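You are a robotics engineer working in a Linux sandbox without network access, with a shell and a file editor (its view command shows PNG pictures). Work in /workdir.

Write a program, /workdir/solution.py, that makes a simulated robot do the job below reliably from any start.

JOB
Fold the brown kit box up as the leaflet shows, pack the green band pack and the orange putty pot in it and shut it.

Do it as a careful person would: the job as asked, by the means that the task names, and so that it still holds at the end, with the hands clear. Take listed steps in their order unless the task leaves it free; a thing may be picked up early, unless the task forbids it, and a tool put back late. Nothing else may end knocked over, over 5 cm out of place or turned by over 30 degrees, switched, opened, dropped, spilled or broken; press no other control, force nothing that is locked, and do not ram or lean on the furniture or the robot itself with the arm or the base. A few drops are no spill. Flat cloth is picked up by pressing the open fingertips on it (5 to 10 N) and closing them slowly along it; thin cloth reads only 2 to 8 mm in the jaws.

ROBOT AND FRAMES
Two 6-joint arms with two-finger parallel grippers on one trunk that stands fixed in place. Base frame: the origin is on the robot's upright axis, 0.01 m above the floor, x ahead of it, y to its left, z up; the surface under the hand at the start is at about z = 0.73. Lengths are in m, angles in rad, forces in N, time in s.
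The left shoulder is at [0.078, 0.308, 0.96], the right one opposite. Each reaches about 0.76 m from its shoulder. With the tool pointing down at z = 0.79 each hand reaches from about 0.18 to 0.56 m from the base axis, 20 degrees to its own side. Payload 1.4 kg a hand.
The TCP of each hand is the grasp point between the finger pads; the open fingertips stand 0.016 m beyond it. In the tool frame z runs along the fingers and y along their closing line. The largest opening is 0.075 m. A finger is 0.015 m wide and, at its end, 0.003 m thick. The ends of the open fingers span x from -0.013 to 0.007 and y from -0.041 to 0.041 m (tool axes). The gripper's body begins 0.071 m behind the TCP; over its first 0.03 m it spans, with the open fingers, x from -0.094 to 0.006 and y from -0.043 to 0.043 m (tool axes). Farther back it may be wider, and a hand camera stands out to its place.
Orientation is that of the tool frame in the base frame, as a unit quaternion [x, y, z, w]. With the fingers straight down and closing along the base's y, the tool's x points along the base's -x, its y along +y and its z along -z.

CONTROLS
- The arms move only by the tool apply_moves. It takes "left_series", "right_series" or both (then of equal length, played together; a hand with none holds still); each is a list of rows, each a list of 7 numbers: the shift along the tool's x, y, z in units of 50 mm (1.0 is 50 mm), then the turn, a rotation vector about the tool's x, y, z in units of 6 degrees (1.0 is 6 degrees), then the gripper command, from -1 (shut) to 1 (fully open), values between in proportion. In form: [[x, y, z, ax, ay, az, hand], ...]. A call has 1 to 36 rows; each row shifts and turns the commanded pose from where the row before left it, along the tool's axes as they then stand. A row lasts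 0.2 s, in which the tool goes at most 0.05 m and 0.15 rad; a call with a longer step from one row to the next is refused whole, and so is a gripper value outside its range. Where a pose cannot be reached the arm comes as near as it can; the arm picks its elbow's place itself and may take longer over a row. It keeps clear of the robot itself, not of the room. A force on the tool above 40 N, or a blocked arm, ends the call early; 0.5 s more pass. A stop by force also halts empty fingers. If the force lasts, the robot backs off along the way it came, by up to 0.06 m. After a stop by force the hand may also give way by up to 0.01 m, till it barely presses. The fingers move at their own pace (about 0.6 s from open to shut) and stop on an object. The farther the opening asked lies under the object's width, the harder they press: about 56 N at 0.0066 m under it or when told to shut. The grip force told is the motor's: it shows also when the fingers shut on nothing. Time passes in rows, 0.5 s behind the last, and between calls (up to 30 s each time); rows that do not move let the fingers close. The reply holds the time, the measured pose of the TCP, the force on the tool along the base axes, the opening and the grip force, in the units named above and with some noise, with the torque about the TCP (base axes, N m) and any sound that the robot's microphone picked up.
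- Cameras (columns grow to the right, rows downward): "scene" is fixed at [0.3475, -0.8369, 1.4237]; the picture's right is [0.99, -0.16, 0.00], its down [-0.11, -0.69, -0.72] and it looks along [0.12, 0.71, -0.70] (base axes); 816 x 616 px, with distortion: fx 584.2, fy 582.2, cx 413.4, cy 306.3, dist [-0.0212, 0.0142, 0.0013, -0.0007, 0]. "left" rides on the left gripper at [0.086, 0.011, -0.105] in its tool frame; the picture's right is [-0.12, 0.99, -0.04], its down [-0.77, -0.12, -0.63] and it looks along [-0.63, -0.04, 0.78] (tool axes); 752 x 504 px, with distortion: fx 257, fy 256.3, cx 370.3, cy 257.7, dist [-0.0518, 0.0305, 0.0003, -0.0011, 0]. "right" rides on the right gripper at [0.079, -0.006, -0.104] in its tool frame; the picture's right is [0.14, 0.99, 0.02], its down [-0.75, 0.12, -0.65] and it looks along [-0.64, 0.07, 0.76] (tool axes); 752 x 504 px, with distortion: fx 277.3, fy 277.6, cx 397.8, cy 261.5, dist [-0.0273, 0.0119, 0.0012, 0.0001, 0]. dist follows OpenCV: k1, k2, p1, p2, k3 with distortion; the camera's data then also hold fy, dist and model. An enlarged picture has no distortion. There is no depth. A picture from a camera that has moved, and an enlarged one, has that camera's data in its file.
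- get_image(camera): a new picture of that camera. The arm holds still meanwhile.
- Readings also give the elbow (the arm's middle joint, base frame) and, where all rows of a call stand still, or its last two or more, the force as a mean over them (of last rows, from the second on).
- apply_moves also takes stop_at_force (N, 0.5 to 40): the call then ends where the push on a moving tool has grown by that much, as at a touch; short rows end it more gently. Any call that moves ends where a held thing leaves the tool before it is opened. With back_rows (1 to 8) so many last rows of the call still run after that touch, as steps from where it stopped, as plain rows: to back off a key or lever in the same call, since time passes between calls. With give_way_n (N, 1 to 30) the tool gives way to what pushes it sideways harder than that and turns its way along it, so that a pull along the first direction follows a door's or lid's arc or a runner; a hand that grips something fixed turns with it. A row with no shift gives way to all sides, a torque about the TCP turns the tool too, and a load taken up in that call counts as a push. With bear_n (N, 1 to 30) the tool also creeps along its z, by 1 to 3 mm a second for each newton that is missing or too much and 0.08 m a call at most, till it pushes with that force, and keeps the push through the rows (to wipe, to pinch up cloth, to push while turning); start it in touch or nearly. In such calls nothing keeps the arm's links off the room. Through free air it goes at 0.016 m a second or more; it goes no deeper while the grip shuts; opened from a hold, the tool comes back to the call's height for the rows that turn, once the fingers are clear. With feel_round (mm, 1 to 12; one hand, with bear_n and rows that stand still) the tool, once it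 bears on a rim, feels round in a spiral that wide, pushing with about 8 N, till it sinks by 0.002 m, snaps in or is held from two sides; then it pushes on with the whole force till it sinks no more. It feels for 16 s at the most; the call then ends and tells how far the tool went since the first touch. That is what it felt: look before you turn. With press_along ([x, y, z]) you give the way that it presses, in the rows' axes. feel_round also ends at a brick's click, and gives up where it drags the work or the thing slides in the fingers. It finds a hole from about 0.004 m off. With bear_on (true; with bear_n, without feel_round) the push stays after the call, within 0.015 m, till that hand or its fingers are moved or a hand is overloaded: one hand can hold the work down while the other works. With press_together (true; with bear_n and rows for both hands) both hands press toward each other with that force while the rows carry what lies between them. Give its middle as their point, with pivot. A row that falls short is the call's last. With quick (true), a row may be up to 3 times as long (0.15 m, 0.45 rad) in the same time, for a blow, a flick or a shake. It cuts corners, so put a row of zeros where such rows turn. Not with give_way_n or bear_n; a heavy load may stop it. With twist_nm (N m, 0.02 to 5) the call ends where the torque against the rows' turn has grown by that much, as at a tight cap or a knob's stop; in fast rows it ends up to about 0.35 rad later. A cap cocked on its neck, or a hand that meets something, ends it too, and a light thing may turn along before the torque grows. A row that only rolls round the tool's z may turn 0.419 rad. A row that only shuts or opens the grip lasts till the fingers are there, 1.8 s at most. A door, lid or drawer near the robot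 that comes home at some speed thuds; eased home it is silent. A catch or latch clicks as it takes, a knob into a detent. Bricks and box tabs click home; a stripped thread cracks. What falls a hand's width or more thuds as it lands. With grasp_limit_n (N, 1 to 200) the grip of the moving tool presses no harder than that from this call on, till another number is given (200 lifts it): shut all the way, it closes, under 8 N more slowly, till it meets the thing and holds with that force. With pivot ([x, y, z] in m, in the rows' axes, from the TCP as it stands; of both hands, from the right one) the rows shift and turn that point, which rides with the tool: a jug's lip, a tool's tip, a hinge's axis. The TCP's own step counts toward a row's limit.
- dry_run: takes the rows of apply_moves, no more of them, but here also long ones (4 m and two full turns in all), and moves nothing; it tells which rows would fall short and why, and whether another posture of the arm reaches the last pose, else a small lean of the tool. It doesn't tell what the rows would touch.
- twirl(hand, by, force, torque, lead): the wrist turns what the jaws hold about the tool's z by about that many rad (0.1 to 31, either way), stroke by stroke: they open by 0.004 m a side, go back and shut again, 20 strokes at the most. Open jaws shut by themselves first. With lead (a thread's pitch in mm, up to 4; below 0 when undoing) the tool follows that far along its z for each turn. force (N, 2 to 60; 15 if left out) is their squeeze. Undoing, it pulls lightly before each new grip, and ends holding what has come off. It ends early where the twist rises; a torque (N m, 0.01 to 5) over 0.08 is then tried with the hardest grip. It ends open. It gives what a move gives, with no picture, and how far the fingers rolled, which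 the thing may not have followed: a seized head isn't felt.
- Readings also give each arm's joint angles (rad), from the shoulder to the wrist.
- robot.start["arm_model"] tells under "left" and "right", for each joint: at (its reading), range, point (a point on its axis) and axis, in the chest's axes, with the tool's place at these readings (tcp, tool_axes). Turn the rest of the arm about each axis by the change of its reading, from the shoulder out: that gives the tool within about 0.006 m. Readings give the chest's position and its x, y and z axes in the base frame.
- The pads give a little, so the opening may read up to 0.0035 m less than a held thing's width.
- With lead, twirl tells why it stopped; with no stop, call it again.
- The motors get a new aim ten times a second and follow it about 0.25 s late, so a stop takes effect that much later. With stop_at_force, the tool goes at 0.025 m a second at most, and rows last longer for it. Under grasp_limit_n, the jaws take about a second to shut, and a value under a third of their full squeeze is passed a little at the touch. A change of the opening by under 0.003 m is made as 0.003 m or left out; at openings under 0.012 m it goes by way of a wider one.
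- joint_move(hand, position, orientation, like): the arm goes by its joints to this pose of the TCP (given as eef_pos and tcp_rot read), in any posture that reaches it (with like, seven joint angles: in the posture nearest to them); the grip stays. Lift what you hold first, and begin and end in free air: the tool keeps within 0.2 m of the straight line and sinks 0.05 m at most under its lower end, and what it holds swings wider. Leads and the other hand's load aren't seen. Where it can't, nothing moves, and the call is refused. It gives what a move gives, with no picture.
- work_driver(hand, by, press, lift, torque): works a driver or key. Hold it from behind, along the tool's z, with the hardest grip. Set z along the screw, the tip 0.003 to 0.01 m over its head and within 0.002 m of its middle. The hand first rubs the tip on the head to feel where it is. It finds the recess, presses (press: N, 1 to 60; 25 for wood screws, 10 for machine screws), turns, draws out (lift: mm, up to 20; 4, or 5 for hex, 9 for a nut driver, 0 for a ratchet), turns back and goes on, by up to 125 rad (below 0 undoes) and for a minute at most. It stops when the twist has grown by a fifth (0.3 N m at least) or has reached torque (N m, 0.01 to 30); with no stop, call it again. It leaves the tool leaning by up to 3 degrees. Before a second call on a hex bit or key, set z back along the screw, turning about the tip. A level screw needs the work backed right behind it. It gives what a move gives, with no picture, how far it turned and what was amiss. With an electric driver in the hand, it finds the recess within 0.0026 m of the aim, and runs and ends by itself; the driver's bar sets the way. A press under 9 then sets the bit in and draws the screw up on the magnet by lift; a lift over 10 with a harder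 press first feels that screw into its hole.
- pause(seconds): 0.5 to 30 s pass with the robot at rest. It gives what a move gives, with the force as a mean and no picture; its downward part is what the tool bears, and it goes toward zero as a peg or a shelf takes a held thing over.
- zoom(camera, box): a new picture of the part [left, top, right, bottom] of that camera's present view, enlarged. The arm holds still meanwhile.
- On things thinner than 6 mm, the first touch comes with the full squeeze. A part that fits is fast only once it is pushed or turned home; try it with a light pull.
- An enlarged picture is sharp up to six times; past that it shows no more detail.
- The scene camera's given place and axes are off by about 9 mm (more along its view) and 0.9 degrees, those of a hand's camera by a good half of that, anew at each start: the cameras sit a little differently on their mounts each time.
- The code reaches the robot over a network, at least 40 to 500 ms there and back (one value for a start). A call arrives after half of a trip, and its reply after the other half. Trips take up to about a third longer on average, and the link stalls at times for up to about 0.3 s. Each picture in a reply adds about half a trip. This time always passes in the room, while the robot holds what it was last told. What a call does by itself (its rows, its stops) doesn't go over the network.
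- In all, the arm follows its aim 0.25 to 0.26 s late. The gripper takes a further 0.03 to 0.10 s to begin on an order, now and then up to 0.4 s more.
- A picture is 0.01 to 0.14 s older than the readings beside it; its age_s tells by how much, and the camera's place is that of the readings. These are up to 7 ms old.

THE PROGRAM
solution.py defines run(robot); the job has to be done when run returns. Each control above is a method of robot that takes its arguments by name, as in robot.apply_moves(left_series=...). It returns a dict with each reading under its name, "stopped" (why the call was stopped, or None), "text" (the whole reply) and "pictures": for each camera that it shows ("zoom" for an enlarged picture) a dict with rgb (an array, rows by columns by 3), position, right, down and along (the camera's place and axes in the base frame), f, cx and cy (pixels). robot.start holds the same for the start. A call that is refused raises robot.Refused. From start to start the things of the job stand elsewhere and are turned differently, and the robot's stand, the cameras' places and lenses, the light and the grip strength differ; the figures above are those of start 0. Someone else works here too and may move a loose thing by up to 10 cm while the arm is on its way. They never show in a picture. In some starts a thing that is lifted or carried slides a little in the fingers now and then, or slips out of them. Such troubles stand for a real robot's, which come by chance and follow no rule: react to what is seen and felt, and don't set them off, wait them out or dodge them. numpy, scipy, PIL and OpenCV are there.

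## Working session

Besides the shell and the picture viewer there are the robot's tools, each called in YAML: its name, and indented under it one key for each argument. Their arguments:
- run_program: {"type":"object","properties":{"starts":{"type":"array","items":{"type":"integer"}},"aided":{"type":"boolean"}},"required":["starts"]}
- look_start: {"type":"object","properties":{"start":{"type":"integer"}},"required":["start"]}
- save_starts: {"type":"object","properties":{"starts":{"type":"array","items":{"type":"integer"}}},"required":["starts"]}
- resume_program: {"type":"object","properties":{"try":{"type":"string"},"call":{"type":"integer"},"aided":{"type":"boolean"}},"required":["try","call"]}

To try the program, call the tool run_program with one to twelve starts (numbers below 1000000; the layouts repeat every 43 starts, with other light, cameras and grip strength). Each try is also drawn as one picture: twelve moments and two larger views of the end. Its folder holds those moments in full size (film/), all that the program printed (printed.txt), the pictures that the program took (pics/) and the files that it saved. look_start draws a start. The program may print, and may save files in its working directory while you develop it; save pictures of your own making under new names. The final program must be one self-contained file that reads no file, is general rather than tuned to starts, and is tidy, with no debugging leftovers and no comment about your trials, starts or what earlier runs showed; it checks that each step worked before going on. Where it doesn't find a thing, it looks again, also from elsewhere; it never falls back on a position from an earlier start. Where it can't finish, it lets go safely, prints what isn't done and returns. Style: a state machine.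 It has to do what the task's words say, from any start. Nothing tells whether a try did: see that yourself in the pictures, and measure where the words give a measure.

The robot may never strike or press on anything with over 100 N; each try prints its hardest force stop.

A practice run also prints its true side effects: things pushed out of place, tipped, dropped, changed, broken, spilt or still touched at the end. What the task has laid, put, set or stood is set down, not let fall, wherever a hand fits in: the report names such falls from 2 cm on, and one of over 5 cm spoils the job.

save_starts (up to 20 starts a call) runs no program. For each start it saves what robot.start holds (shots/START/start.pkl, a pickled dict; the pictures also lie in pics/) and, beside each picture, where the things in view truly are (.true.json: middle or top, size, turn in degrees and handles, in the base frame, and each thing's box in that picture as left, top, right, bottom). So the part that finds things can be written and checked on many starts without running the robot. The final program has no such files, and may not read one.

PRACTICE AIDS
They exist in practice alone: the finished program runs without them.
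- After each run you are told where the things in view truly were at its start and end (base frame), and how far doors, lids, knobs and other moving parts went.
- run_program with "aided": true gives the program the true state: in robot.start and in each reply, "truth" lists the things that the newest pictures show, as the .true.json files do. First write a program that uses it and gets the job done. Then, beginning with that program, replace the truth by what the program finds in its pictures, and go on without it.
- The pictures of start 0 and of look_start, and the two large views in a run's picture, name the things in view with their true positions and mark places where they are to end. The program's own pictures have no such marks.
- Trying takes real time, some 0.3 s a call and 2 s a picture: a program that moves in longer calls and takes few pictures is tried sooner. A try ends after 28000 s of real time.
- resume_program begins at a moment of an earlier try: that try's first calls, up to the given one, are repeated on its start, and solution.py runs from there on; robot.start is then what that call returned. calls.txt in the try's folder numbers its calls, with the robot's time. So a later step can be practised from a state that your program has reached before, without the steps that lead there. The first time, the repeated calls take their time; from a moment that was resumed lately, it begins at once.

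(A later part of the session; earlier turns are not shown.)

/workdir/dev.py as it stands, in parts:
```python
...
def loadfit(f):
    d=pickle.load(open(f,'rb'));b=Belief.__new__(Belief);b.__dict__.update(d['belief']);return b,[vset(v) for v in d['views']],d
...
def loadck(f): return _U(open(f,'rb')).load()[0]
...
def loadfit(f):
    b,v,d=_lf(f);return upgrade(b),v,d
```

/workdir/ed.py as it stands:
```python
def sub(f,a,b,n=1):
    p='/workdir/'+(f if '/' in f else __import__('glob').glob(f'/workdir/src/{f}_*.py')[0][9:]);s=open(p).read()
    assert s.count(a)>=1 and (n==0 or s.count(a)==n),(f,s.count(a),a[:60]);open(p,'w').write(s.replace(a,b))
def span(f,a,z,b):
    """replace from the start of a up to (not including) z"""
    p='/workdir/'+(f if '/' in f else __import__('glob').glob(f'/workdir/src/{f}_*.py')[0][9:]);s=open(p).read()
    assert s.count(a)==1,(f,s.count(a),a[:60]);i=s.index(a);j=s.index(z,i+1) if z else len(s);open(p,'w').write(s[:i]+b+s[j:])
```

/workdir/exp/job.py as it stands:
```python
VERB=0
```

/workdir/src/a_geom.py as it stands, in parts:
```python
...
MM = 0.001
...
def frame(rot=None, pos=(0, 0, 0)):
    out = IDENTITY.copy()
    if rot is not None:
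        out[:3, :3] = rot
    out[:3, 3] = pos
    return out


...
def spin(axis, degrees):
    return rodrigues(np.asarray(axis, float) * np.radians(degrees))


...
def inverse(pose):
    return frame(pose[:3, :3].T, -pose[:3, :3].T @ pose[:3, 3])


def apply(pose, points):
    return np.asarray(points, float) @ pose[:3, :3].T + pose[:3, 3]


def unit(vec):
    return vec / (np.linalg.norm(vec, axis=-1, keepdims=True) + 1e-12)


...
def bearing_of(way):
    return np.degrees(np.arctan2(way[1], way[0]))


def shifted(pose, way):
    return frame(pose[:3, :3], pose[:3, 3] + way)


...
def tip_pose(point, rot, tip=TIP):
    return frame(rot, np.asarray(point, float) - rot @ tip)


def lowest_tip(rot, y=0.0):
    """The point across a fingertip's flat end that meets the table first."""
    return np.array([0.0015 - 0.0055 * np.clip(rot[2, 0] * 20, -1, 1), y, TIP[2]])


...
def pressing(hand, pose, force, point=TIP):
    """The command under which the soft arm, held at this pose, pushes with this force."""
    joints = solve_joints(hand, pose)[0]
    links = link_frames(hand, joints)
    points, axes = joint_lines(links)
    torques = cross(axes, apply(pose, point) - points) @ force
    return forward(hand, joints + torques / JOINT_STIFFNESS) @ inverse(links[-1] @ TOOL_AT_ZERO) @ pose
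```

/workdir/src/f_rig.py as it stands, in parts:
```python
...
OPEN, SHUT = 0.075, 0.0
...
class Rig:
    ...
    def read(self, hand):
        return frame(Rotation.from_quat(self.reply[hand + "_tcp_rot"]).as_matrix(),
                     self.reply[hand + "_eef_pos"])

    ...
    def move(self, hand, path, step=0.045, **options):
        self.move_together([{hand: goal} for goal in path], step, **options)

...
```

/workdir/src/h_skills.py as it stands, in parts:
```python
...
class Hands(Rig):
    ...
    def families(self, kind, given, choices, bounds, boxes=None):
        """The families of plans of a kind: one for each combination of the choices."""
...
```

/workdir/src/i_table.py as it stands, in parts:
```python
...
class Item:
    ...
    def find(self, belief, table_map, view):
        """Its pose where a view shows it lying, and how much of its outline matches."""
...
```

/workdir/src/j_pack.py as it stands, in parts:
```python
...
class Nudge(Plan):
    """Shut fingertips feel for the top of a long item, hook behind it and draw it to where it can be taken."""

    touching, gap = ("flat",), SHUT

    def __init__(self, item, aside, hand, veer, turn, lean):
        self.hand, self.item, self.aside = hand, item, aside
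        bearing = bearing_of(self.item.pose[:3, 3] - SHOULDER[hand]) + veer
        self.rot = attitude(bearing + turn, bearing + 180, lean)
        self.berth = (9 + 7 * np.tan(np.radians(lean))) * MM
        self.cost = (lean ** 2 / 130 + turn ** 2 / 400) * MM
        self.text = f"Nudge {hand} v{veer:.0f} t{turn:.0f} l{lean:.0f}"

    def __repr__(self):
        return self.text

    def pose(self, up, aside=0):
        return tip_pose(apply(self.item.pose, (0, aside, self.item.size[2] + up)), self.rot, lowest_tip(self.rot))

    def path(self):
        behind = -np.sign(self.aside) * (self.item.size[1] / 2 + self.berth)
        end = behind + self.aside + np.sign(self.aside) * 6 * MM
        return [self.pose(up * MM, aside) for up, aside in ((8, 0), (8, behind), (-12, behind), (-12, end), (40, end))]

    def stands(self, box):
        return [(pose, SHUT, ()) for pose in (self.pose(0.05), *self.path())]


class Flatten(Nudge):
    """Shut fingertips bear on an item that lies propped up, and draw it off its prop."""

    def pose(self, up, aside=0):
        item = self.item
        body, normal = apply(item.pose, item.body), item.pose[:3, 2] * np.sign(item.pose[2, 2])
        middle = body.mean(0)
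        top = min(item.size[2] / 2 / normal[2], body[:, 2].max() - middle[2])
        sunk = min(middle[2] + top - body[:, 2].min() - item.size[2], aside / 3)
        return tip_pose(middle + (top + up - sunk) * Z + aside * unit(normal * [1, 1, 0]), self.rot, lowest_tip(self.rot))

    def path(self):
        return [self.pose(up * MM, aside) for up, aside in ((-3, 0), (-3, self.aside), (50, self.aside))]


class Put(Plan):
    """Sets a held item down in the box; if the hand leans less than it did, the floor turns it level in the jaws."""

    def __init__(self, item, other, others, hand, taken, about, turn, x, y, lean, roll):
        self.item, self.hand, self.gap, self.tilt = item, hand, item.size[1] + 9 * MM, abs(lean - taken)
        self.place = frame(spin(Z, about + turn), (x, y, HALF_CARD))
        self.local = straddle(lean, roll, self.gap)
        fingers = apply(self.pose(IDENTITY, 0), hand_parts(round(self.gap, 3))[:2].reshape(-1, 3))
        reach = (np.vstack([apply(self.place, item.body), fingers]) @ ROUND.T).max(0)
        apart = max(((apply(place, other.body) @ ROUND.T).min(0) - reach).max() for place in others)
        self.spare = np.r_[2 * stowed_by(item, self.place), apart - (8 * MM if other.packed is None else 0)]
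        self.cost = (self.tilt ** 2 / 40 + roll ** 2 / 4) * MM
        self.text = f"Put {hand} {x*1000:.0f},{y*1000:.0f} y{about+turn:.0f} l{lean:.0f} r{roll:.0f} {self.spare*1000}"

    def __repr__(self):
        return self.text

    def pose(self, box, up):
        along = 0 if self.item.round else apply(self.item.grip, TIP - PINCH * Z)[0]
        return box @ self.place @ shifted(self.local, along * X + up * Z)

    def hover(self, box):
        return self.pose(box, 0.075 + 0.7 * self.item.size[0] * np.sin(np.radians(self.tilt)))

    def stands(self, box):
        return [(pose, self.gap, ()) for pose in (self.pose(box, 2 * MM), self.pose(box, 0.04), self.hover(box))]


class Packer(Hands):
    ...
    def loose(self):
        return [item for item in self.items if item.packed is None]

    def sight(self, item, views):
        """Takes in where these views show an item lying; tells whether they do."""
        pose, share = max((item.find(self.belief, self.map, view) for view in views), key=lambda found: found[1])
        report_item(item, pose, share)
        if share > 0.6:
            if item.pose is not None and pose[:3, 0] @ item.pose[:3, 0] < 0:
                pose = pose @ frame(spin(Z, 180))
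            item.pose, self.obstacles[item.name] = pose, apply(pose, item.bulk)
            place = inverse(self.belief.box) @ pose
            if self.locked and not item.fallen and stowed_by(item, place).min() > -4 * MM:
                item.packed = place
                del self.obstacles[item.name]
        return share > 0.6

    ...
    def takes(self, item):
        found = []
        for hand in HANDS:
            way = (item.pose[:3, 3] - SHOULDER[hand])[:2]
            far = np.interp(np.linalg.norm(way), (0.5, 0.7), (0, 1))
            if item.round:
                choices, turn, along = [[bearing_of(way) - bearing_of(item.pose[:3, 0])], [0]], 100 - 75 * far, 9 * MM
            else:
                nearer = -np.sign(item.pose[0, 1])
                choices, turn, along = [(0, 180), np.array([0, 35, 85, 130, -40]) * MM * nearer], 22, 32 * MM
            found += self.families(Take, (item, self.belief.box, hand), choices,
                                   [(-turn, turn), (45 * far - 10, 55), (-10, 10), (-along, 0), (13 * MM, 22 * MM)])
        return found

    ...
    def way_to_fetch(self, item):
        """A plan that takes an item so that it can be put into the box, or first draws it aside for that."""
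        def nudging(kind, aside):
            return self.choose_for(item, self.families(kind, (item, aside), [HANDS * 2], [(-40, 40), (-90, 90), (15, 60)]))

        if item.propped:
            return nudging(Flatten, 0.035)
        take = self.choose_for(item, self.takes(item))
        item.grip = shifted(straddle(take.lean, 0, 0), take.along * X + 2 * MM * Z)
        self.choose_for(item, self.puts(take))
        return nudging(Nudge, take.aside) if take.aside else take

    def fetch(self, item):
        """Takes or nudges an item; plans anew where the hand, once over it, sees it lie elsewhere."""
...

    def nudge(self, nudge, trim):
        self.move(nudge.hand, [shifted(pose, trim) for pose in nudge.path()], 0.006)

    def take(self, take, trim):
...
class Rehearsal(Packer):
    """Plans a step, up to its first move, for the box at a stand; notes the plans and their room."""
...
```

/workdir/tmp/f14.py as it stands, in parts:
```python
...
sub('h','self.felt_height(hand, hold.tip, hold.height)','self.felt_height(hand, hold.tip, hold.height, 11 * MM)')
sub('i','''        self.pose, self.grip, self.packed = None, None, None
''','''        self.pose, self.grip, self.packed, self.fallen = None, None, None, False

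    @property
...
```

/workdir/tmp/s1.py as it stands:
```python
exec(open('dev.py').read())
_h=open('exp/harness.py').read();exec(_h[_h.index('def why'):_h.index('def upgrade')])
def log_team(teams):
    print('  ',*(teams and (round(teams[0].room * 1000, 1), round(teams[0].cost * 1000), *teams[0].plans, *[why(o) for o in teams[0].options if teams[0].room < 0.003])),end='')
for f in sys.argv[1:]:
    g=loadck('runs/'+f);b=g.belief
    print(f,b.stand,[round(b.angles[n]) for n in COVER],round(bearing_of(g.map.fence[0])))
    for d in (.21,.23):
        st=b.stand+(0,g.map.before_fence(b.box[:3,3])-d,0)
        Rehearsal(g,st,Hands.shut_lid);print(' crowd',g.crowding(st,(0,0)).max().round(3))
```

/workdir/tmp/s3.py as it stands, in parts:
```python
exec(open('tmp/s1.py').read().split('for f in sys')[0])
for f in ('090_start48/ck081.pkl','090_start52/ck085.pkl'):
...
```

```bash
cd /workdir && sed -n '/^class Item/,$p' src/i_table.py; awk -F'[# ]' '$2>=625 && $2<=700' runs/093_start45/log.txt | grep -E "item|CK|TROUBLE|Take|Put|Nudge|in hand|TEXT|gap" | sed -E 's/ +/ /g' | cut -c1-130 | head -50
```

```text
class Item:
    """A flat thing of a strong colour; its pose is that of the middle of its underside."""

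    def __init__(self, name, size, corner, edge, tint, berths):
        self.name, self.size, self.tint = name, np.array(size) * MM, np.array(tint)
        self.round = size[0] == size[1]
        core, rises = np.sign(ROUND) * (self.size / 2 - corner * MM), np.radians([0, 45, 90])
        self.body = np.vstack([prism(core + ROUND * (corner - edge + edge * np.sin(rise)) * MM, low, self.size[2] - low)
                               for rise, low in zip(rises, edge * (1 - np.cos(rises)) * MM)])
        self.bulk = self.body + 4 * MM * np.sign(self.body - self.body.mean(0))
        self.berths = [frame(spin(Z, yaw), (sx * x * MM, sy * y * MM, 0)) for x, y, yaw in berths
                       for sx in (1, -1) for sy in (1, -1)]
        self.pose, self.grip, self.packed, self.fallen = None, None, None, False

    @property
    def propped(self):
        return abs(self.pose[2, 2]) < 0.98

    def rays(self, view):
        """The camera's rays that show its colour, and which of them are in plain sight."""
        colour = np.log(view.smooth)
        colour -= np.median(colour[colour[..., 2] >= np.percentile(colour[..., 2], 90)], 0)
        strength = ((colour @ self.tint.T).min(2) * (view.smooth.max(2) > 35)).astype(np.float32)
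        broad = cv2.morphologyEx(strength, cv2.MORPH_OPEN, np.ones((5, 5)))
        labels = cv2.connectedComponents((strength > np.clip(broad + 0.15, 0.25, 1)).astype(np.uint8))[1]
        pixels = np.argwhere(np.isin(labels, labels[broad > 1.1]))[:, ::-1]
        if not len(pixels):
            return np.zeros((0, 3)), np.zeros(0, bool)
        flat = cv2.undistortPoints(((pixels - view.centre) / view.focal)[:, None], np.eye(3), view.dist)[:, 0]
        return np.c_[flat, np.ones(len(flat))], view.inside(pixels) & (view.hidden[pixels[:, 1], pixels[:, 0]] == 0)

    def fit(self, camera, rays, plain, guesses, spreads):
        """The pose near a guess, and as low as it, whose outline best matches the rays, and the share that matches."""
        reach = rays @ ROUND.T
        plain, reach = plain[reach.argmax(0)], reach.max(0)

        def misses(change, guess):
            body = apply(guess @ twist(change * spreads), self.body)
            raised = body[:, 2].min() - apply(guess, self.body)[:, 2].min()
            body = apply(inverse(camera), body)
            depth = np.maximum(body[:, 2:], 0.01)
            off = ((body / depth @ ROUND.T).max(0) - reach)[plain] / (0.004 + MM / depth.mean())
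            return np.r_[change, raised / (4 * MM), np.sign(off) * np.sqrt(np.log1p(off ** 2))]

        result, guess = min(((least_squares(misses, np.zeros(6), max_nfev=40, args=(guess,)), guess)
                             for guess in guesses), key=lambda found: found[0].cost)
        share = (np.abs(result.fun[7:]) < 1.35).sum() / (0.6 * plain.sum() + 0.4 * len(ROUND))
        return guess @ twist(result.x * spreads), share

    def tipped(self, pose, bearing, tilt):
        """A level pose tipped towards a bearing, with its lowest point at the same height."""
        tipped = frame(spin(heading(bearing + 90), tilt) @ pose[:3, :3], pose[:3, 3])
        return shifted(tipped, (pose[2, 3] - apply(tipped, self.body)[:, 2].min()) * Z)

    def find(self, belief, table_map, view):
        """Its pose where a view shows it lying, and how much of its outline matches."""
        camera = belief.camera(view)[0]
        rays, plain = self.rays(view)
        ways = rays @ camera[:3, :3].T
        spots = camera[:3, 3] + ways * ((belief.box[2, 3] + self.size[2] - camera[2, 3]) / np.minimum(ways[:, 2:], -0.01))
        on_table = (table_map.before_fence(spots) > -0.03) & (table_map.support(spots) > 0)
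        on_table &= np.linalg.norm((spots - (0.5, -0.1, 0))[:, :2], axis=1) < 0.42
        if on_table.sum() < 60:
            return None, 0
        own = on_table & (np.linalg.norm(spots - np.median(spots[on_table], 0), axis=1) < self.size[0] + 0.02)
        middle = np.append(cv2.minAreaRect(spots[own if own.any() else on_table, :2].astype(np.float32))[0], belief.box[2, 3])
        in_box = (np.abs(apply(inverse(belief.box), middle)) < 0.08).all()
        middle[2] += HALF_CARD if in_box else MAT * (table_map.clearance(middle[None])[0] < 0.01) - HALF_CARD
        guesses = [frame(spin(Z, yaw), middle) for yaw in range(0, 1 if self.round else 180, 30)]
        fit = functools.partial(self.fit, camera, rays[own], plain[own])
        level, share = fit(guesses, (0.03, 0.03, 0.002, 0.002, 0.002, 0 if self.round else 0.6))
        if self.fallen:
            lying = frame(level[:3, :3], (*level[:2, 3], middle[2]))
            guesses = [self.tipped(lying, bearing, tilt) for bearing in range(0, 360, 60) for tilt in (25, 70)]
            pose, better = fit(guesses, (0.03, 0.03, 0.03, 0.3, 0.3, 0.3))
            if better > share + 0.15 and pose[2, 2] < 0.98:
                return pose, better
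        return level, share


def make_items():
    return [Item("green band pack", (100, 46, 18), 9, 8, [(-2.5, 2.5, 0), (0, 5, -5)], [(38, 0, 90), (20, 24, 0)]),
            Item("orange putty pot", (56, 56, 24), 28, 2, [(1.9, -0.95, -0.95), (2.65, -2.65, 0)], [(42, 28, 0)])]
#627 t1280.3 right tip [246.4 -15.7 10.8] lag [-1.4 -2. 4.4] F [-2.3 -2. 6.2] gap 74.9 0.0 tilt [-21.6 -31. ]
#628 t1283.0 right tip [248.7 -13.6 15.9] lag [0.9 0.2 2.7] F [-4.7 -1.7 0.5] gap 54.9 14.5 tilt [-21.9 -31.5]
#629 CK pack t1284
#629 roomiest 7.4 7 Put right 39,-7 y-8 l28 r-0 [21.3 60.4 15.2]
#630 TEXT stopped in row 10 (right hand): the held thing left the tool; the commanded pose is now the measured one ['heard: thud',
#634 TROUBLE the orange putty pot has slipped out of the jaws
#644 item green 1.0 [617. 24. 760.] 115
#644 item orang 1.0 [ 575. -165. 766.] -19
#648 item orang 0.89 [ 563. -178. 750.] 0 [ 554. -158. 774.] -14.0 79
#648 item green 0.85 [614. 28. 758.] 116 [610. 29. 767.] -65.0 0
#651 item green 1.0 [613. 19. 759.] 114 [610. 29. 767.] -65.0 0
#651 item orang 0.61 [ 560. -167. 751.] 0 [ 554. -158. 774.] -14.0 79
#651 planned Take right orang e15 s0 t44 l14 r1 a0 g75
#651 planned Put right -39,-4 y-4 l14 r0 [22.5 66.7 14.3]
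#653 item orang 1.0 [ 560. -158. 753.] 0 [ 554. -158. 774.] -14.0 79
#661 t1406.5 right tip [ 163.2 -114.4 -2.1] lag [ 0.8 -1. 4.4] F [-9.1 -1.9 6.2] gap 74.9 0.2 tilt [ -7.6 -12. ]
#662 t1409.3 right tip [ 163.6 -113.7 0.3] lag [ 1.1 -0.1 -0.1] F [7.8 1. 3.6] gap 53.5 11.6 tilt [ -7.6 -11.9]
#663 CK pack t1411
#663 roomiest 14.8 1 Put right -39,-3 y-4 l13 r0 [21.6 67.1 14.8]
#666 in hand 0.76 [-4.1 0.9 10.7] [ -0.2 -15.5 -0.1]
#669 t1431.3 right tip [-42.8 -5. 5.7] lag [-1.3 -0.2 0.4] F [0.4 0.2 1.1] gap 53.5 11.6 tilt [-12.8 0.7]
#671 item orang 0.78 [345. -56. 755.] 0 [331. -53. 777.] -73.0 79
#675 item green 0.85 [614. 29. 759.] 116 [610. 29. 767.] -65.0 0
#680 t1479.8 right tip [-91.2 2. 26.4] lag [0.3 1.2 0.4] F [-2.5 -2.1 1.4] gap 2.3 32.5 tilt [0.3 3. ]
#681 t1482.7 left tip [-83.3 536.4 233.9] lag [2.9 0.2 0.2] F [3.6 2. 0.5] gap 75.1 0.0 tilt [-10.3 -7.9]
#681 t1482.7 right tip [-104.8 -107.5 27. ] lag [-2.9 1.5 -1. ] F [ 2.5 3.6 -2.6] gap 2.3 32.2 tilt [0.4 3. ]
#684 planned Take left green e180 s130 t0 l18 r2 a-7 g68
#684 planned Put left 31,3 y-80 l29 r1 [34.1 19.5 9.1]
#684 planned Nudge left v11 t13 l40
#688 item green 1.0 [615. 27. 757.] 115 [610. 29. 767.] -65.0 0
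#694 t1514.2 left tip [248.3 182.6 26.4] lag [-0.6 -1. 6. ] F [-3.5 0.4 7.1] gap 0.0 40.5 tilt [-34.9 12. ]
#696 CK pack t1525
#698 item green 0.51 [517. -70. 750.] 41 [514. -26. 762.] -47.0 7
```

```bash
cd /workdir && cat > tmp/f21.py <<'E'
from ed import *
sub('i','''        self.pose, self.grip, self.packed, self.fallen = None, None, None, False
''','''        self.pose, self.grip, self.packed = None, None, None
        self.fallen, self.leaning = False, False
''')
sub('i','for yaw in range(0, 1 if self.round else 180, 30)]','for yaw in ([90] if self.round else range(0, 180, 30))]')
sub('i','if better > share + 0.15 and','if better > share + (-0.05 if self.leaning else 0.15) and')
sub('j','''            place = inverse(self.belief.box) @ pose
''','''            item.leaning, place = item.propped, inverse(self.belief.box) @ pose
''')
sub('j','''    def nudge(self, nudge, trim):
''','''    def nudge(self, nudge, trim):
        nudge.item.leaning = False
''')
span('j','class Flatten(Nudge):','class Put(Plan):','''class Draw(Nudge):
    """Shut fingertips bear on an item and draw it along; one that is not level, off its prop or onto its base."""

    def pose(self, up, aside=0):
        item = self.item
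        body, normal = apply(item.pose, item.body), item.pose[:3, 2] * np.sign(item.pose[2, 2])
        middle = body.mean(0)
        top = min(item.size[2] / 2 / normal[2], body[:, 2].max() - middle[2])
        sunk = min(middle[2] + top - body[:, 2].min() - item.size[2], abs(aside) / 3)
        way = unit(normal * [1, 1, 0]) if item.propped else item.pose[:3, 1]
        if item.round and normal[2] < 0.4:
            way = -way
        return tip_pose(middle + (top + up - sunk) * Z + aside * way, self.rot, lowest_tip(self.rot))

    def path(self):
        return [self.pose(up * MM, aside) for up, aside in ((-3, 0), (-3, self.aside), (50, self.aside))]


''')
sub('j','''            if item.round:
                choices, turn, along = [[bearing_of(way) - bearing_of(item.pose[:3, 0])], [0]], 100 - 75 * far, 9 * MM
            else:
                nearer = -np.sign(item.pose[0, 1])
                choices, turn, along = [(0, 180), np.array([0, 35, 85, 130, -40]) * MM * nearer], 22, 32 * MM
            found += self.families(Take, (item, self.belief.box, hand), choices,
''','''            if item.round:
                ends, asides, turn, along = [bearing_of(way) - bearing_of(item.pose[:3, 0])], (0, 35), 100 - 75 * far, 9 * MM
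            else:
                ends, asides, turn, along = (0, 180), (0, 35, 85, 130, -40), 22, 32 * MM
            nearer = -np.sign(item.pose[0, 1]) * MM
            found += self.families(Take, (item, self.belief.box, hand), [ends, np.multiply(asides, nearer)],
''')
sub('j','nudging(Flatten, 0.035)','nudging(Draw, 0.035)')
sub('j','nudging(Nudge, take.aside)','nudging(Draw if item.round else Nudge, take.aside)')
sub('j','(-90, 90), (15, 60)]','(-90, 90), (15, 68)]')
E
PYTHONPATH=. python3 tmp/f21.py; cat > tmp/s4.py <<'E'
exec(open('tmp/s1.py').read().split('for f in sys')[0])
g=loadck('runs/093_start55/ck711.pkl');b=g.belief
g.taken=None;g.items[0].packed=frame(spin(Z,-89),(0.032,0.008,0.0015))
it=g.loose[0];it.pose=it.pose@frame(spin(Z,90));print(it.name,it.pose[:3,3])
for dx,dy in ((0,0),(0.01,0),(0.025,0),(-0.01,0),(-0.02,0)):
  p=it.pose.copy();it.pose=shifted(p,(dx,dy,0));print(dx,dy)
  Rehearsal(g,b.stand,lambda h:h.fetch(it));print();it.pose=p
g=loadck('runs/093_start45/ck629.pkl');it=g.items[1];it.fallen=True;it.leaning=False
b,V,D=loadfit('runs/093_start45/fit644.pkl')
for v in V:
    p,s=it.find(b,g.map,v);print(v.name,s,p is not None and (p[:3,3],p[:3,2]))
print(D['truth'].get(it.name))
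E
python3 tmp/s4.py; grep -l "Nudge.*" runs/*/log.txt | wc -l;  grep -c "slipped out" runs/*/log.txt | grep -v ":0"
```

```text
orange putty pot [0.7  0.   0.75]
0 0
   8.8 43 Take left orang e-115 s35 t-7 l49 r1 a-2 g75   10.0 7 Put left -31,-4 y-2 l35 r-0 [38.11 66.04  9.98]   8.4 29 Nudge left v-12 t-37 l56
0.01 0
   4.9 47 Take left orang e-114 s35 t-4 l51 r1 a-5 g75   9.6 8 Put left -31,-4 y-1 l35 r-0 [38.79 66.98  9.63]   9.5 33 Nudge left v-14 t-49 l57
0.025 0
   -0.6 60 Take left orang e-114 s35 t2 l53 r-3 a-9 g75 ['0:-1 table']   9.8 10 Put left -31,-4 y-2 l35 r0 [38.42 66.87  9.8 ]   9.0 38 Nudge left v18 t53 l61
-0.01 0
   10.0 40 Take left orang e-115 s35 t-11 l48 r1 a-1 g75   9.9 6 Put left -31,-3 y-1 l35 r-0 [38.09 67.95  9.93]   9.1 27 Nudge left v-9 t-29 l54
-0.02 0
   3.8 30 Take left orang e-115 s0 t-3 l51 r0 a-8 g75   9.8 8 Put left -31,-5 y-2 l35 r-0 [38.64 64.63  9.78]
left 1.0 (array([ 0.58, -0.16,  0.77]), array([-0.48, -0.78,  0.4 ]))
right 0.5277777777777778 (array([ 0.55, -0.14,  0.77]), array([ 0.13, -0.97,  0.2 ]))
{'name': 'orange putty pot', 'centre': [0.554, -0.158, 0.774], 'size': [0.056, 0.056, 0.024], 'yaw': -14.0, 'tilt': 79, 'foot_top_z': [0.737, 0.81]}
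35
runs/083_start6/log.txt:1
runs/085_start13/log.txt:1
runs/089_start1/log.txt:1
runs/089_start17/log.txt:1
runs/093_start45/log.txt:1
```

```bash
cd /workdir && cat > tmp/f22.py <<'E'
from ed import *
sub('j','''    touching, gap = ("flat",), SHUT

    def __init__(self, item, aside''','''    touching, gap, force = ("flat",), SHUT, 0

    def __init__(self, item, aside''')
sub('j','''off its prop or onto its base."""
''','''off its prop or onto its base."""

    force = 4
''')
sub('j','normal[2] < 0.4:','normal[2] < 0.45:')
sub('j','((-3, 0), (-3, self.aside), (50, self.aside))','((-1, 0), (-1, self.aside), (50, self.aside))')
sub('j','(0, 35), 100','(0, 35, 60), 100')
sub('j','''        self.move(nudge.hand, [shifted(pose, trim) for pose in nudge.path()], 0.006)
''','''        *path, away = (shifted(pose, trim) for pose in nudge.path())
        self.move(nudge.hand, [*(pressing(nudge.hand, pose, -nudge.force * Z) for pose in path), away], 0.006)
''')
E
PYTHONPATH=. python3 tmp/f22.py; ./mk exp/job.py; ./FK 12 & ./FK 4; wait; grep -h Clasp tmp/fake12/log.txt tmp/fake4/log.txt | cut -c1-150
```

```text
12 cpu27 t450 n214 short0 shifts1
   run:3204 > main:3211 > run:2816 > front:3072 > perform:2941 > <lambda>:3072 > roll:1857 > _clinch:37 > clinch:1970 > choose:1652 > roomiest:992 > best_teams:981 > draw:975 > __init__:911 TypeError:

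4 cpu53 t544 n240 short0 shifts3
   run:3204 > main:3211 > run:2816 > front:3072 > perform:2941 > <lambda>:3072 > roll:1857 > _clinch:37 > clinch:1970 > choose:1652 > roomiest:992 > best_teams:981 > draw:975 > __init__:911 TypeError:
Tuck-r-far:5(2) Clasp-l-inner:5(8) 
#189 planned Clasp left inner at7 f1 p5 g30 Hold right [-33.  50.] lean [-23. -35.] x [-0.9  0.3]
#207 rehearsed -0.8 23 Clasp left inner at-10 f1 p-12 g30 Hold right [-42.  50.] lean [-18. -40.] x [-1.   0.2] [] []
#207 rehearsed -1.4 23 Clasp left inner at-7 f1 p-14 g30 Hold right [-43.  50.] lean [-16. -40.] x [-1.   0.2] [] []
#207 rehearsed -0.4 21 Clasp left inner at-12 f1 p-10 g30 Hold right [-54.  50.] lean [-12. -40.] x [-1.   0.2] [] []
#207 rehearsed -3.0 27 Clasp left inner at-5 f1 p-18 g30 Hold right [-51.  50.] lean [-11. -40.] x [-1.   0.2] [] []
#207 rehearsed -0.5 29 Clasp left inner at18 f1 p-14 g30 Hold right [-53.  50.] lean [  2. -41.] x [-1.   0.2] [] []
#207 rehearsed -2.7 28 Clasp left inner at-5 f1 p-20 g30 Hold right [-53.  50.] lean [-10. -40.] x [-1.   0.2] [] []
#213 planned Clasp left inner at19 f1 p-12 g30 Hold right [-35.  50.] lean [-21. -36.] x [-0.9  0.4]
```

```bash
cd /workdir && sed -n 25,60p fake.py; tail -5 tmp/fake4/log.txt; grep -n "Still" src/*.py
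```

```text
                    if (lambda q,st:st<-.004 or (q<G['JOINT_LOW']-.02).any() or (q>G['JOINT_HIGH']+.02).any())(*G['solve_joints'](h,G['frame'](Ro.from_quat(s.r[h+'_tcp_rot']).as_matrix(),s.r[h+'_eef_pos']))): G['log']('FAKE SHORT',h,G['solve_joints'](h,G['frame'](Ro.from_quat(s.r[h+'_tcp_rot']).as_matrix(),s.r[h+'_eef_pos'])))
                if rows: n=len(rows)
            s.r['time_s']=round(s.r['time_s']+n*.2+1,1);return s.r
        def get_image(s,**a): return s.r
        zoom=pause=get_image
    G['fit_box']=lambda b,v,*a,**k:[(100,100)]*len(v);G['find_fingertips']=lambda *a:True;G['save']=lambda *a:0
    Rig=G['Rig'];Rig.picture=lambda s,n:s.scene
    Rig.land=lambda s,h,p,*a,**k:s.move(h,[p]) or p;Rig.felt_height=lambda *a:0
    G['FAKE']=True;G['START']=s
    if os.path.exists('/workdir/exp/fakehooks.py'): exec(compile(open('/workdir/exp/fakehooks.py').read(),'/workdir/exp/fakehooks.py','exec'),G)
    return G,R()
def one(s):
    G,r=load(s);t=time.time();G['run'](r);G['_log'].close()
    L=open('log.txt').read().split('\n')
    rooms=[l.split()[2:4] if ' roomiest ' in l else l.split()[-2:] for l in L if ' stand ' in l or ' roomiest ' in l and 'Grip' not in l and 'Peer' not in l]
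    out=f"{s} cpu{time.time()-t:.0f} t{r.r['time_s']:.0f} n{G['_N'][0]} short{sum('FAKE SHORT' in l for l in L)} shifts{sum('Grip' in l for l in L)} "+' '.join(f'{float(x):.0f}' for x,c in rooms)
    if any('Traceback' in l for l in L): out+='\n   '+' > '.join(l.split(', ')[-1][3:]+':'+l.split(', ')[-2][5:] for l in L if l.startswith('  File'))+' '+[l for l in L if l.strip()][-1]
    return out+"".join("\n   "+' '.join(l.split())[:190] for l,m in zip(L,L[1:]) if " roomiest -" in l and float(l.split()[2])<-3 or 'TROUBLE' in l and 'no room' not in l)
if __name__=='__main__':
    from multiprocessing import Pool
    for o in Pool(2).imap(one,[int(a) for a in sys.argv[1:]] or range(20)): print(o,flush=True)
  File "/workdir/solution.py", line 911, in __init__
    self.plan = make(*(low + share * (high - low) for (low, high), share in zip(bounds, self.shares)))
                ~~~~^^^^^^^^^^^^^^^^^^^^^^^^^^^^^^^^^^^^^^^^^^^^^^^^^^^^^^^^^^^^^^^^^^^^^^^^^^^^^^^^^^
TypeError: <lambda>() takes 3 positional arguments but 4 were given

src/g_strokes.py:29:class Still(Plan):
src/g_strokes.py:38:        return "Still"
src/h_skills.py:357:            press, _ = self.choose(self.presses([hand] * 2), self.families(Still, (other, self.pose(other), chock.gap), [], []))
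```

```bash
cd /workdir && grep -n "Still" exp/fakehooks.py
```

```text
36:_si=Still.__init__;_cl=Hands.clinch;_C=[0]
38:Hands.clinch=_clinch;Still.__init__=lambda s,h,p:_si(s,h,_C[0])
```

```bash
cd /workdir && sed -i 's/lambda s,h,p:_si(s,h,_C\[0\])/lambda s,h,p,g:_si(s,h,_C[0],g)/' exp/fakehooks.py; ./FK 12 4
```

```text
12 cpu70 t1047 n429 short0 shifts5
4 cpu82 t1107 n445 short0 shifts6
Take-l-orang:-1(8) 
Tuck-r-far:5(2) Clasp-l-inner:5(8) Take-r-green:0(1) 
```

```bash
cd /workdir && ./mk exp/job.py
```

```text
(no output)
```

run_program:
  starts: [55,95,52,50,49,106,64,65,66,67,69,70]
  aided: true

```text
start 55: the program ran to its end; ended at 1928 s after 843 calls; force stops 0; side effects: none; picture: runs/094_start55/film.png
truly, at the start (base frame, m): brown kit box middle [0.48, -0.078, 0.748], turned -152.0 degrees; green band pack middle [0.686, 0.11, 0.766], turned -92.0 degrees; brown kit box inside top [0.481, -0.08, 0.75], turned -152.0 degrees; orange putty pot middle [0.701, 0.01, 0.769], turned 167.0 degrees; blue plug middle [0.334, 0.462, 0.764], turned 92.0 degrees; red plug middle [0.335, 0.431, 0.764], turned -86.0 degrees; black plug middle [0.337, 0.4, 0.764], turned 92.0 degrees; yellow plug middle [0.339, 0.369, 0.764], turned 92.0 degrees; green plug middle [0.34, 0.338, 0.764], turned 93.0 degrees; suction unit middle [0.444, 0.255, 0.805], turned -177.0 degrees; blue shorts middle [0.53, -0.546, 0.779], its own corners (two of the hem, then the upper outer ends) [[0.479, -0.54, 0.748], [0.492, -0.659, 0.748], [0.6, -0.666, 0.752], [0.618, -0.516, 0.75]], the middle of its top edge [0.553, -0.624, 0.748], 19% lying open; blue lead middle [0.562, 0.474, 0.759]; red lead middle [0.564, 0.443, 0.759]; brown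 kit box right lid wing middle [0.486, -0.318, 0.748], turned to 0.0 degrees (shut 90.0, open 0.0); black lead middle [0.566, 0.411, 0.759]; yellow lead middle [0.568, 0.381, 0.759]
truly, at the end (base frame, m): brown kit box middle [0.403, -0.093, 0.748], turned -177.0 degrees; green band pack middle [0.64, 0.111, 0.766], turned -88.0 degrees; brown kit box inside top [0.403, -0.095, 0.75], turned -177.0 degrees; orange putty pot middle [0.375, -0.104, 0.762], turned 32.0 degrees; blue plug middle [0.334, 0.462, 0.764], turned 92.0 degrees; red plug middle [0.335, 0.431, 0.764], turned -86.0 degrees; brown kit box lid flap middle [0.412, -0.272, 0.936], turned to 68.2 degrees (shut 90.0, open 0.0); black plug middle [0.337, 0.4, 0.764], turned 92.0 degrees; brown kit box right lid wing middle [0.325, -0.238, 0.864], turned to 94.2 degrees (shut 90.0, open 0.0); brown kit box lid middle [0.411, -0.25, 0.851], turned to 19.7 degrees (shut 90.0, open 0.0); suction unit middle [0.444, 0.255, 0.805], turned -177.0 degrees; blue shorts middle [0.53, -0.546, 0.779], its own corners (two of the hem, then the upper outer ends) [[0.479, -0.54, 0.748], [0.492, -0.659, 0.748], [0.6, -0.666, 0.752], [0.618, -0.516, 0.75]], the middle of its top edge [0.553, -0.624, 0.748], 19% lying open; brown kit box left lid wing middle [0.495, -0.229, 0.864], turned to 95.5 degrees (shut 90.0, open 0.0); blue lead middle [0.562, 0.474, 0.759]; brown kit box right back ear middle [0.345, -0.173, 0.775], turned to 94.0 degrees (shut 90.0, open 0.0); red lead middle [0.564, 0.443, 0.759]
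truly, parts that move: brown kit box right lid wing turns from 90 (shut) to 0 (open) degrees: 0 at the start, 0 to 160.5 on the way, 94.2 at the end; brown kit box right back ear turns from 90 (shut) to 0 (open) degrees: 0 at the start, -27.9 to 161 on the way, 94 at the end; brown kit box back wall turns from 90 (shut) to 0 (open) degrees: -0 at the start, -1.6 to 90.6 on the way, 42.3 at the end; brown kit box right side turns from 90 (shut) to 0 (open) degrees: 0 at the start, 0 to 146.7 on the way, 90 at the end; brown kit box front wall turns from 90 (shut) to 0 (open) degrees: -0 at the start, -0 to 92.2 on the way, 89.5 at the end; brown kit box left side turns from 90 (shut) to 0 (open) degrees: 0 at the start, 0 to 138.5 on the way, 89 at the end; brown kit box wall top turns from 90 (shut) to 0 (open) degrees: -0 at the start, -0 to 86.5 on the way, 85.1 at the end; brown kit box right front ear turns from 90 (shut) to 0 (open) degrees: -0 at the start, -27.9 to 136.4 on the way, 89.6 at the end
Not done: packing the band pack and the putty pot, and all that follows it (the green band pack cannot be taken).

start 95: the program ran to its end; ended at 1665 s after 784 calls; force stops 0; side effects: none; picture: runs/094_start95/film.png
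truly, at the start (base frame, m): brown kit box middle [0.403, -0.193, 0.737], turned -178.0 degrees; green band pack middle [0.657, 0.011, 0.755], turned -90.0 degrees; brown kit box inside top [0.403, -0.195, 0.739], turned -178.0 degrees; orange putty pot middle [0.635, -0.112, 0.758], turned -140.0 degrees; suction unit middle [0.397, 0.183, 0.794], turned 177.0 degrees; brown kit box right side middle [0.284, -0.197, 0.737], turned to 0.0 degrees (shut 90.0, open 0.0); brown kit box right back ear middle [0.288, -0.304, 0.737], turned to -0.0 degrees (shut 90.0, open 0.0); brown kit box back wall middle [0.406, -0.302, 0.737], turned to 0.0 degrees (shut 90.0, open 0.0); brown kit box inner wall middle [0.398, -0.026, 0.737], turned to -0.0 degrees (shut 90.0, open 0.0); brown kit box wall top middle [0.399, -0.055, 0.737], turned to 0.0 degrees (shut 90.0, open 0.0); brown kit box right front ear middle [0.282, -0.089, 0.737], turned to 0.0 degrees (shut 90.0, open 0.0); brown kit box front wall middle [0.4, -0.085, 0.737], turned to 0.0 degrees (shut 90.0, open 0.0); brown kit box right lid wing middle [0.301, -0.411, 0.738], turned to -0.0 degrees (shut 90.0, open 0.0); brown kit box lid middle [0.408, -0.404, 0.738], turned to 0.5 degrees (shut 90.0, open 0.0); green plug middle [0.303, 0.276, 0.753], turned 86.0 degrees; brown kit box left side middle [0.521, -0.19, 0.737], turned to -0.0 degrees (shut 90.0, open 0.0)
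truly, at the end (base frame, m): brown kit box middle [0.391, -0.1, 0.737], turned -177.0 degrees; blue plug middle [0.31, 0.4, 0.753], turned 86.0 degrees; red plug middle [0.308, 0.369, 0.753], turned -92.0 degrees; black plug middle [0.307, 0.338, 0.753], turned 86.0 degrees; yellow plug middle [0.305, 0.307, 0.753], turned 86.0 degrees; blue shorts middle [0.396, -0.628, 0.769], its own corners (two of the hem, then the upper outer ends) [[0.347, -0.612, 0.737], [0.345, -0.737, 0.737], [0.452, -0.756, 0.741], [0.49, -0.611, 0.739]], the middle of its top edge [0.409, -0.708, 0.737], 18% lying open; green plug middle [0.303, 0.276, 0.753], turned 86.0 degrees; brown kit box right back ear middle [0.333, -0.181, 0.764], turned to 89.5 degrees (shut 90.0, open 0.0); suction unit middle [0.397, 0.183, 0.794], turned 177.0 degrees; brown kit box back wall middle [0.395, -0.182, 0.764], turned to 87.8 degrees (shut 90.0, open 0.0); brown kit box right lid wing middle [0.305, -0.109, 0.767], turned to 93.7 degrees (shut 90.0, open 0.0); electrotherapy board middle [0.532, 0.265, 0.741], turned 177.0 degrees; brown kit box right side middle [0.299, -0.105, 0.764], turned to 90.0 degrees (shut 90.0, open 0.0); brown kit box lid middle [0.391, -0.107, 0.787], turned to 94.7 degrees (shut 90.0, open 0.0)
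truly, parts that move: brown kit box right side turns from 90 (shut) to 0 (open) degrees: 0 at the start, 0 to 140.9 on the way, 90 at the end; brown kit box right back ear turns from 90 (shut) to 0 (open) degrees: -0 at the start, -13 to 157.9 on the way, 89.5 at the end; brown kit box back wall turns from 90 (shut) to 0 (open) degrees: 0 at the start, -1.5 to 90.5 on the way, 87.8 at the end; brown kit box inner wall turns from 90 (shut) to 0 (open) degrees: -0 at the start, -0 to 122.3 on the way, 99.6 at the end; brown kit box wall top turns from 90 (shut) to 0 (open) degrees: 0 at the start, -0.1 to 82.5 on the way, 79.5 at the end; brown kit box right front ear turns from 90 (shut) to 0 (open) degrees: 0 at the start, -13.1 to 130.8 on the way, 89.6 at the end; brown kit box front wall turns from 90 (shut) to 0 (open) degrees: 0 at the start, 0 to 93.6 on the way, 89.6 at the end; brown kit box right lid wing turns from 90 (shut) to 0 (open) degrees: -0 at the start, -0 to 161.5 on the way, 93.7 at the end

start 52: the program ran to its end; ended at 1806 s after 886 calls; force stops 1, the hardest at 40 N; side effects: none; picture: runs/094_start52/film.png
truly, at the start (base frame, m): brown kit box middle [0.403, -0.193, 0.745], turned -178.0 degrees; green band pack middle [0.657, 0.011, 0.762], turned -90.0 degrees; brown kit box inside top [0.403, -0.195, 0.746], turned -178.0 degrees; orange putty pot middle [0.635, -0.112, 0.765], turned -140.0 degrees; blue plug middle [0.31, 0.4, 0.76], turned 86.0 degrees; red plug middle [0.308, 0.369, 0.76], turned -92.0 degrees; black plug middle [0.307, 0.338, 0.76], turned 86.0 degrees; yellow plug middle [0.305, 0.307, 0.76], turned 86.0 degrees; brown kit box back wall middle [0.406, -0.302, 0.745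], turned to 0.0 degrees (shut 90.0, open 0.0); brown kit box right back ear middle [0.288, -0.304, 0.745], turned to -0.0 degrees (shut 90.0, open 0.0); brown kit box lid middle [0.408, -0.404, 0.746], turned to 0.5 degrees (shut 90.0, open 0.0); green plug middle [0.303, 0.276, 0.76], turned 86.0 degrees; brown kit box right lid wing middle [0.301, -0.411, 0.746], turned to -0.0 degrees (shut 90.0, open 0.0); brown kit box right side middle [0.284, -0.197, 0.745], turned to 0.0 degrees (shut 90.0, open 0.0); brown kit box left back ear middle [0.523, -0.298, 0.745], turned to -0.0 degrees (shut 90.0, open 0.0); brown kit box left lid wing middle [0.516, -0.405, 0.746], turned to -0.0 degrees (shut 90.0, open 0.0)
truly, at the end (base frame, m): blue shorts middle [0.397, -0.616, 0.774], its own corners (two of the hem, then the upper outer ends) [[0.348, -0.598, 0.745], [0.348, -0.738, 0.745], [0.453, -0.749, 0.748], [0.491, -0.605, 0.746]], the middle of its top edge [0.408, -0.699, 0.745], 19% lying open; blue lead middle [0.538, 0.387, 0.756]; suction unit middle [0.397, 0.183, 0.802], turned 177.0 degrees; red lead middle [0.537, 0.356, 0.756]; brown kit box right back ear middle [0.324, -0.165, 0.771], turned to 90.0 degrees (shut 90.0, open 0.0); brown kit box back wall middle [0.386, -0.175, 0.772], turned to 89.6 degrees (shut 90.0, open 0.0); electrotherapy board middle [0.532, 0.265, 0.748], turned 177.0 degrees
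truly, parts that move: brown kit box back wall turns from 90 (shut) to 0 (open) degrees: 0 at the start, -1.8 to 90.5 on the way, 89.6 at the end; brown kit box right back ear turns from 90 (shut) to 0 (open) degrees: -0 at the start, -26.7 to 158.4 on the way, 90 at the end; brown kit box lid turns from 90 (shut) to 0 (open) degrees: 0.5 at the start, -3.5 to 92.9 on the way, 92.9 at the end; brown kit box right lid wing turns from 90 (shut) to 0 (open) degrees: -0 at the start, -0 to 159.2 on the way, 93.2 at the end; brown kit box right side turns from 90 (shut) to 0 (open) degrees: 0 at the start, 0 to 145.8 on the way, 90.2 at the end; brown kit box left back ear turns from 90 (shut) to 0 (open) degrees: -0 at the start, -21.9 to 158.8 on the way, 91.6 at the end; brown kit box left lid wing turns from 90 (shut) to 0 (open) degrees: -0 at the start, -0 to 156.7 on the way, 91.6 at the end; brown kit box lid flap turns from 90 (shut) to 0 (open) degrees: 0.1 at the start, -4.4 to 122.9 on the way, 87.2 at the end

start 50: the program ran to its end; ended at 2334 s after 1117 calls; force stops 0; side effects: none; picture: runs/094_start50/film.png
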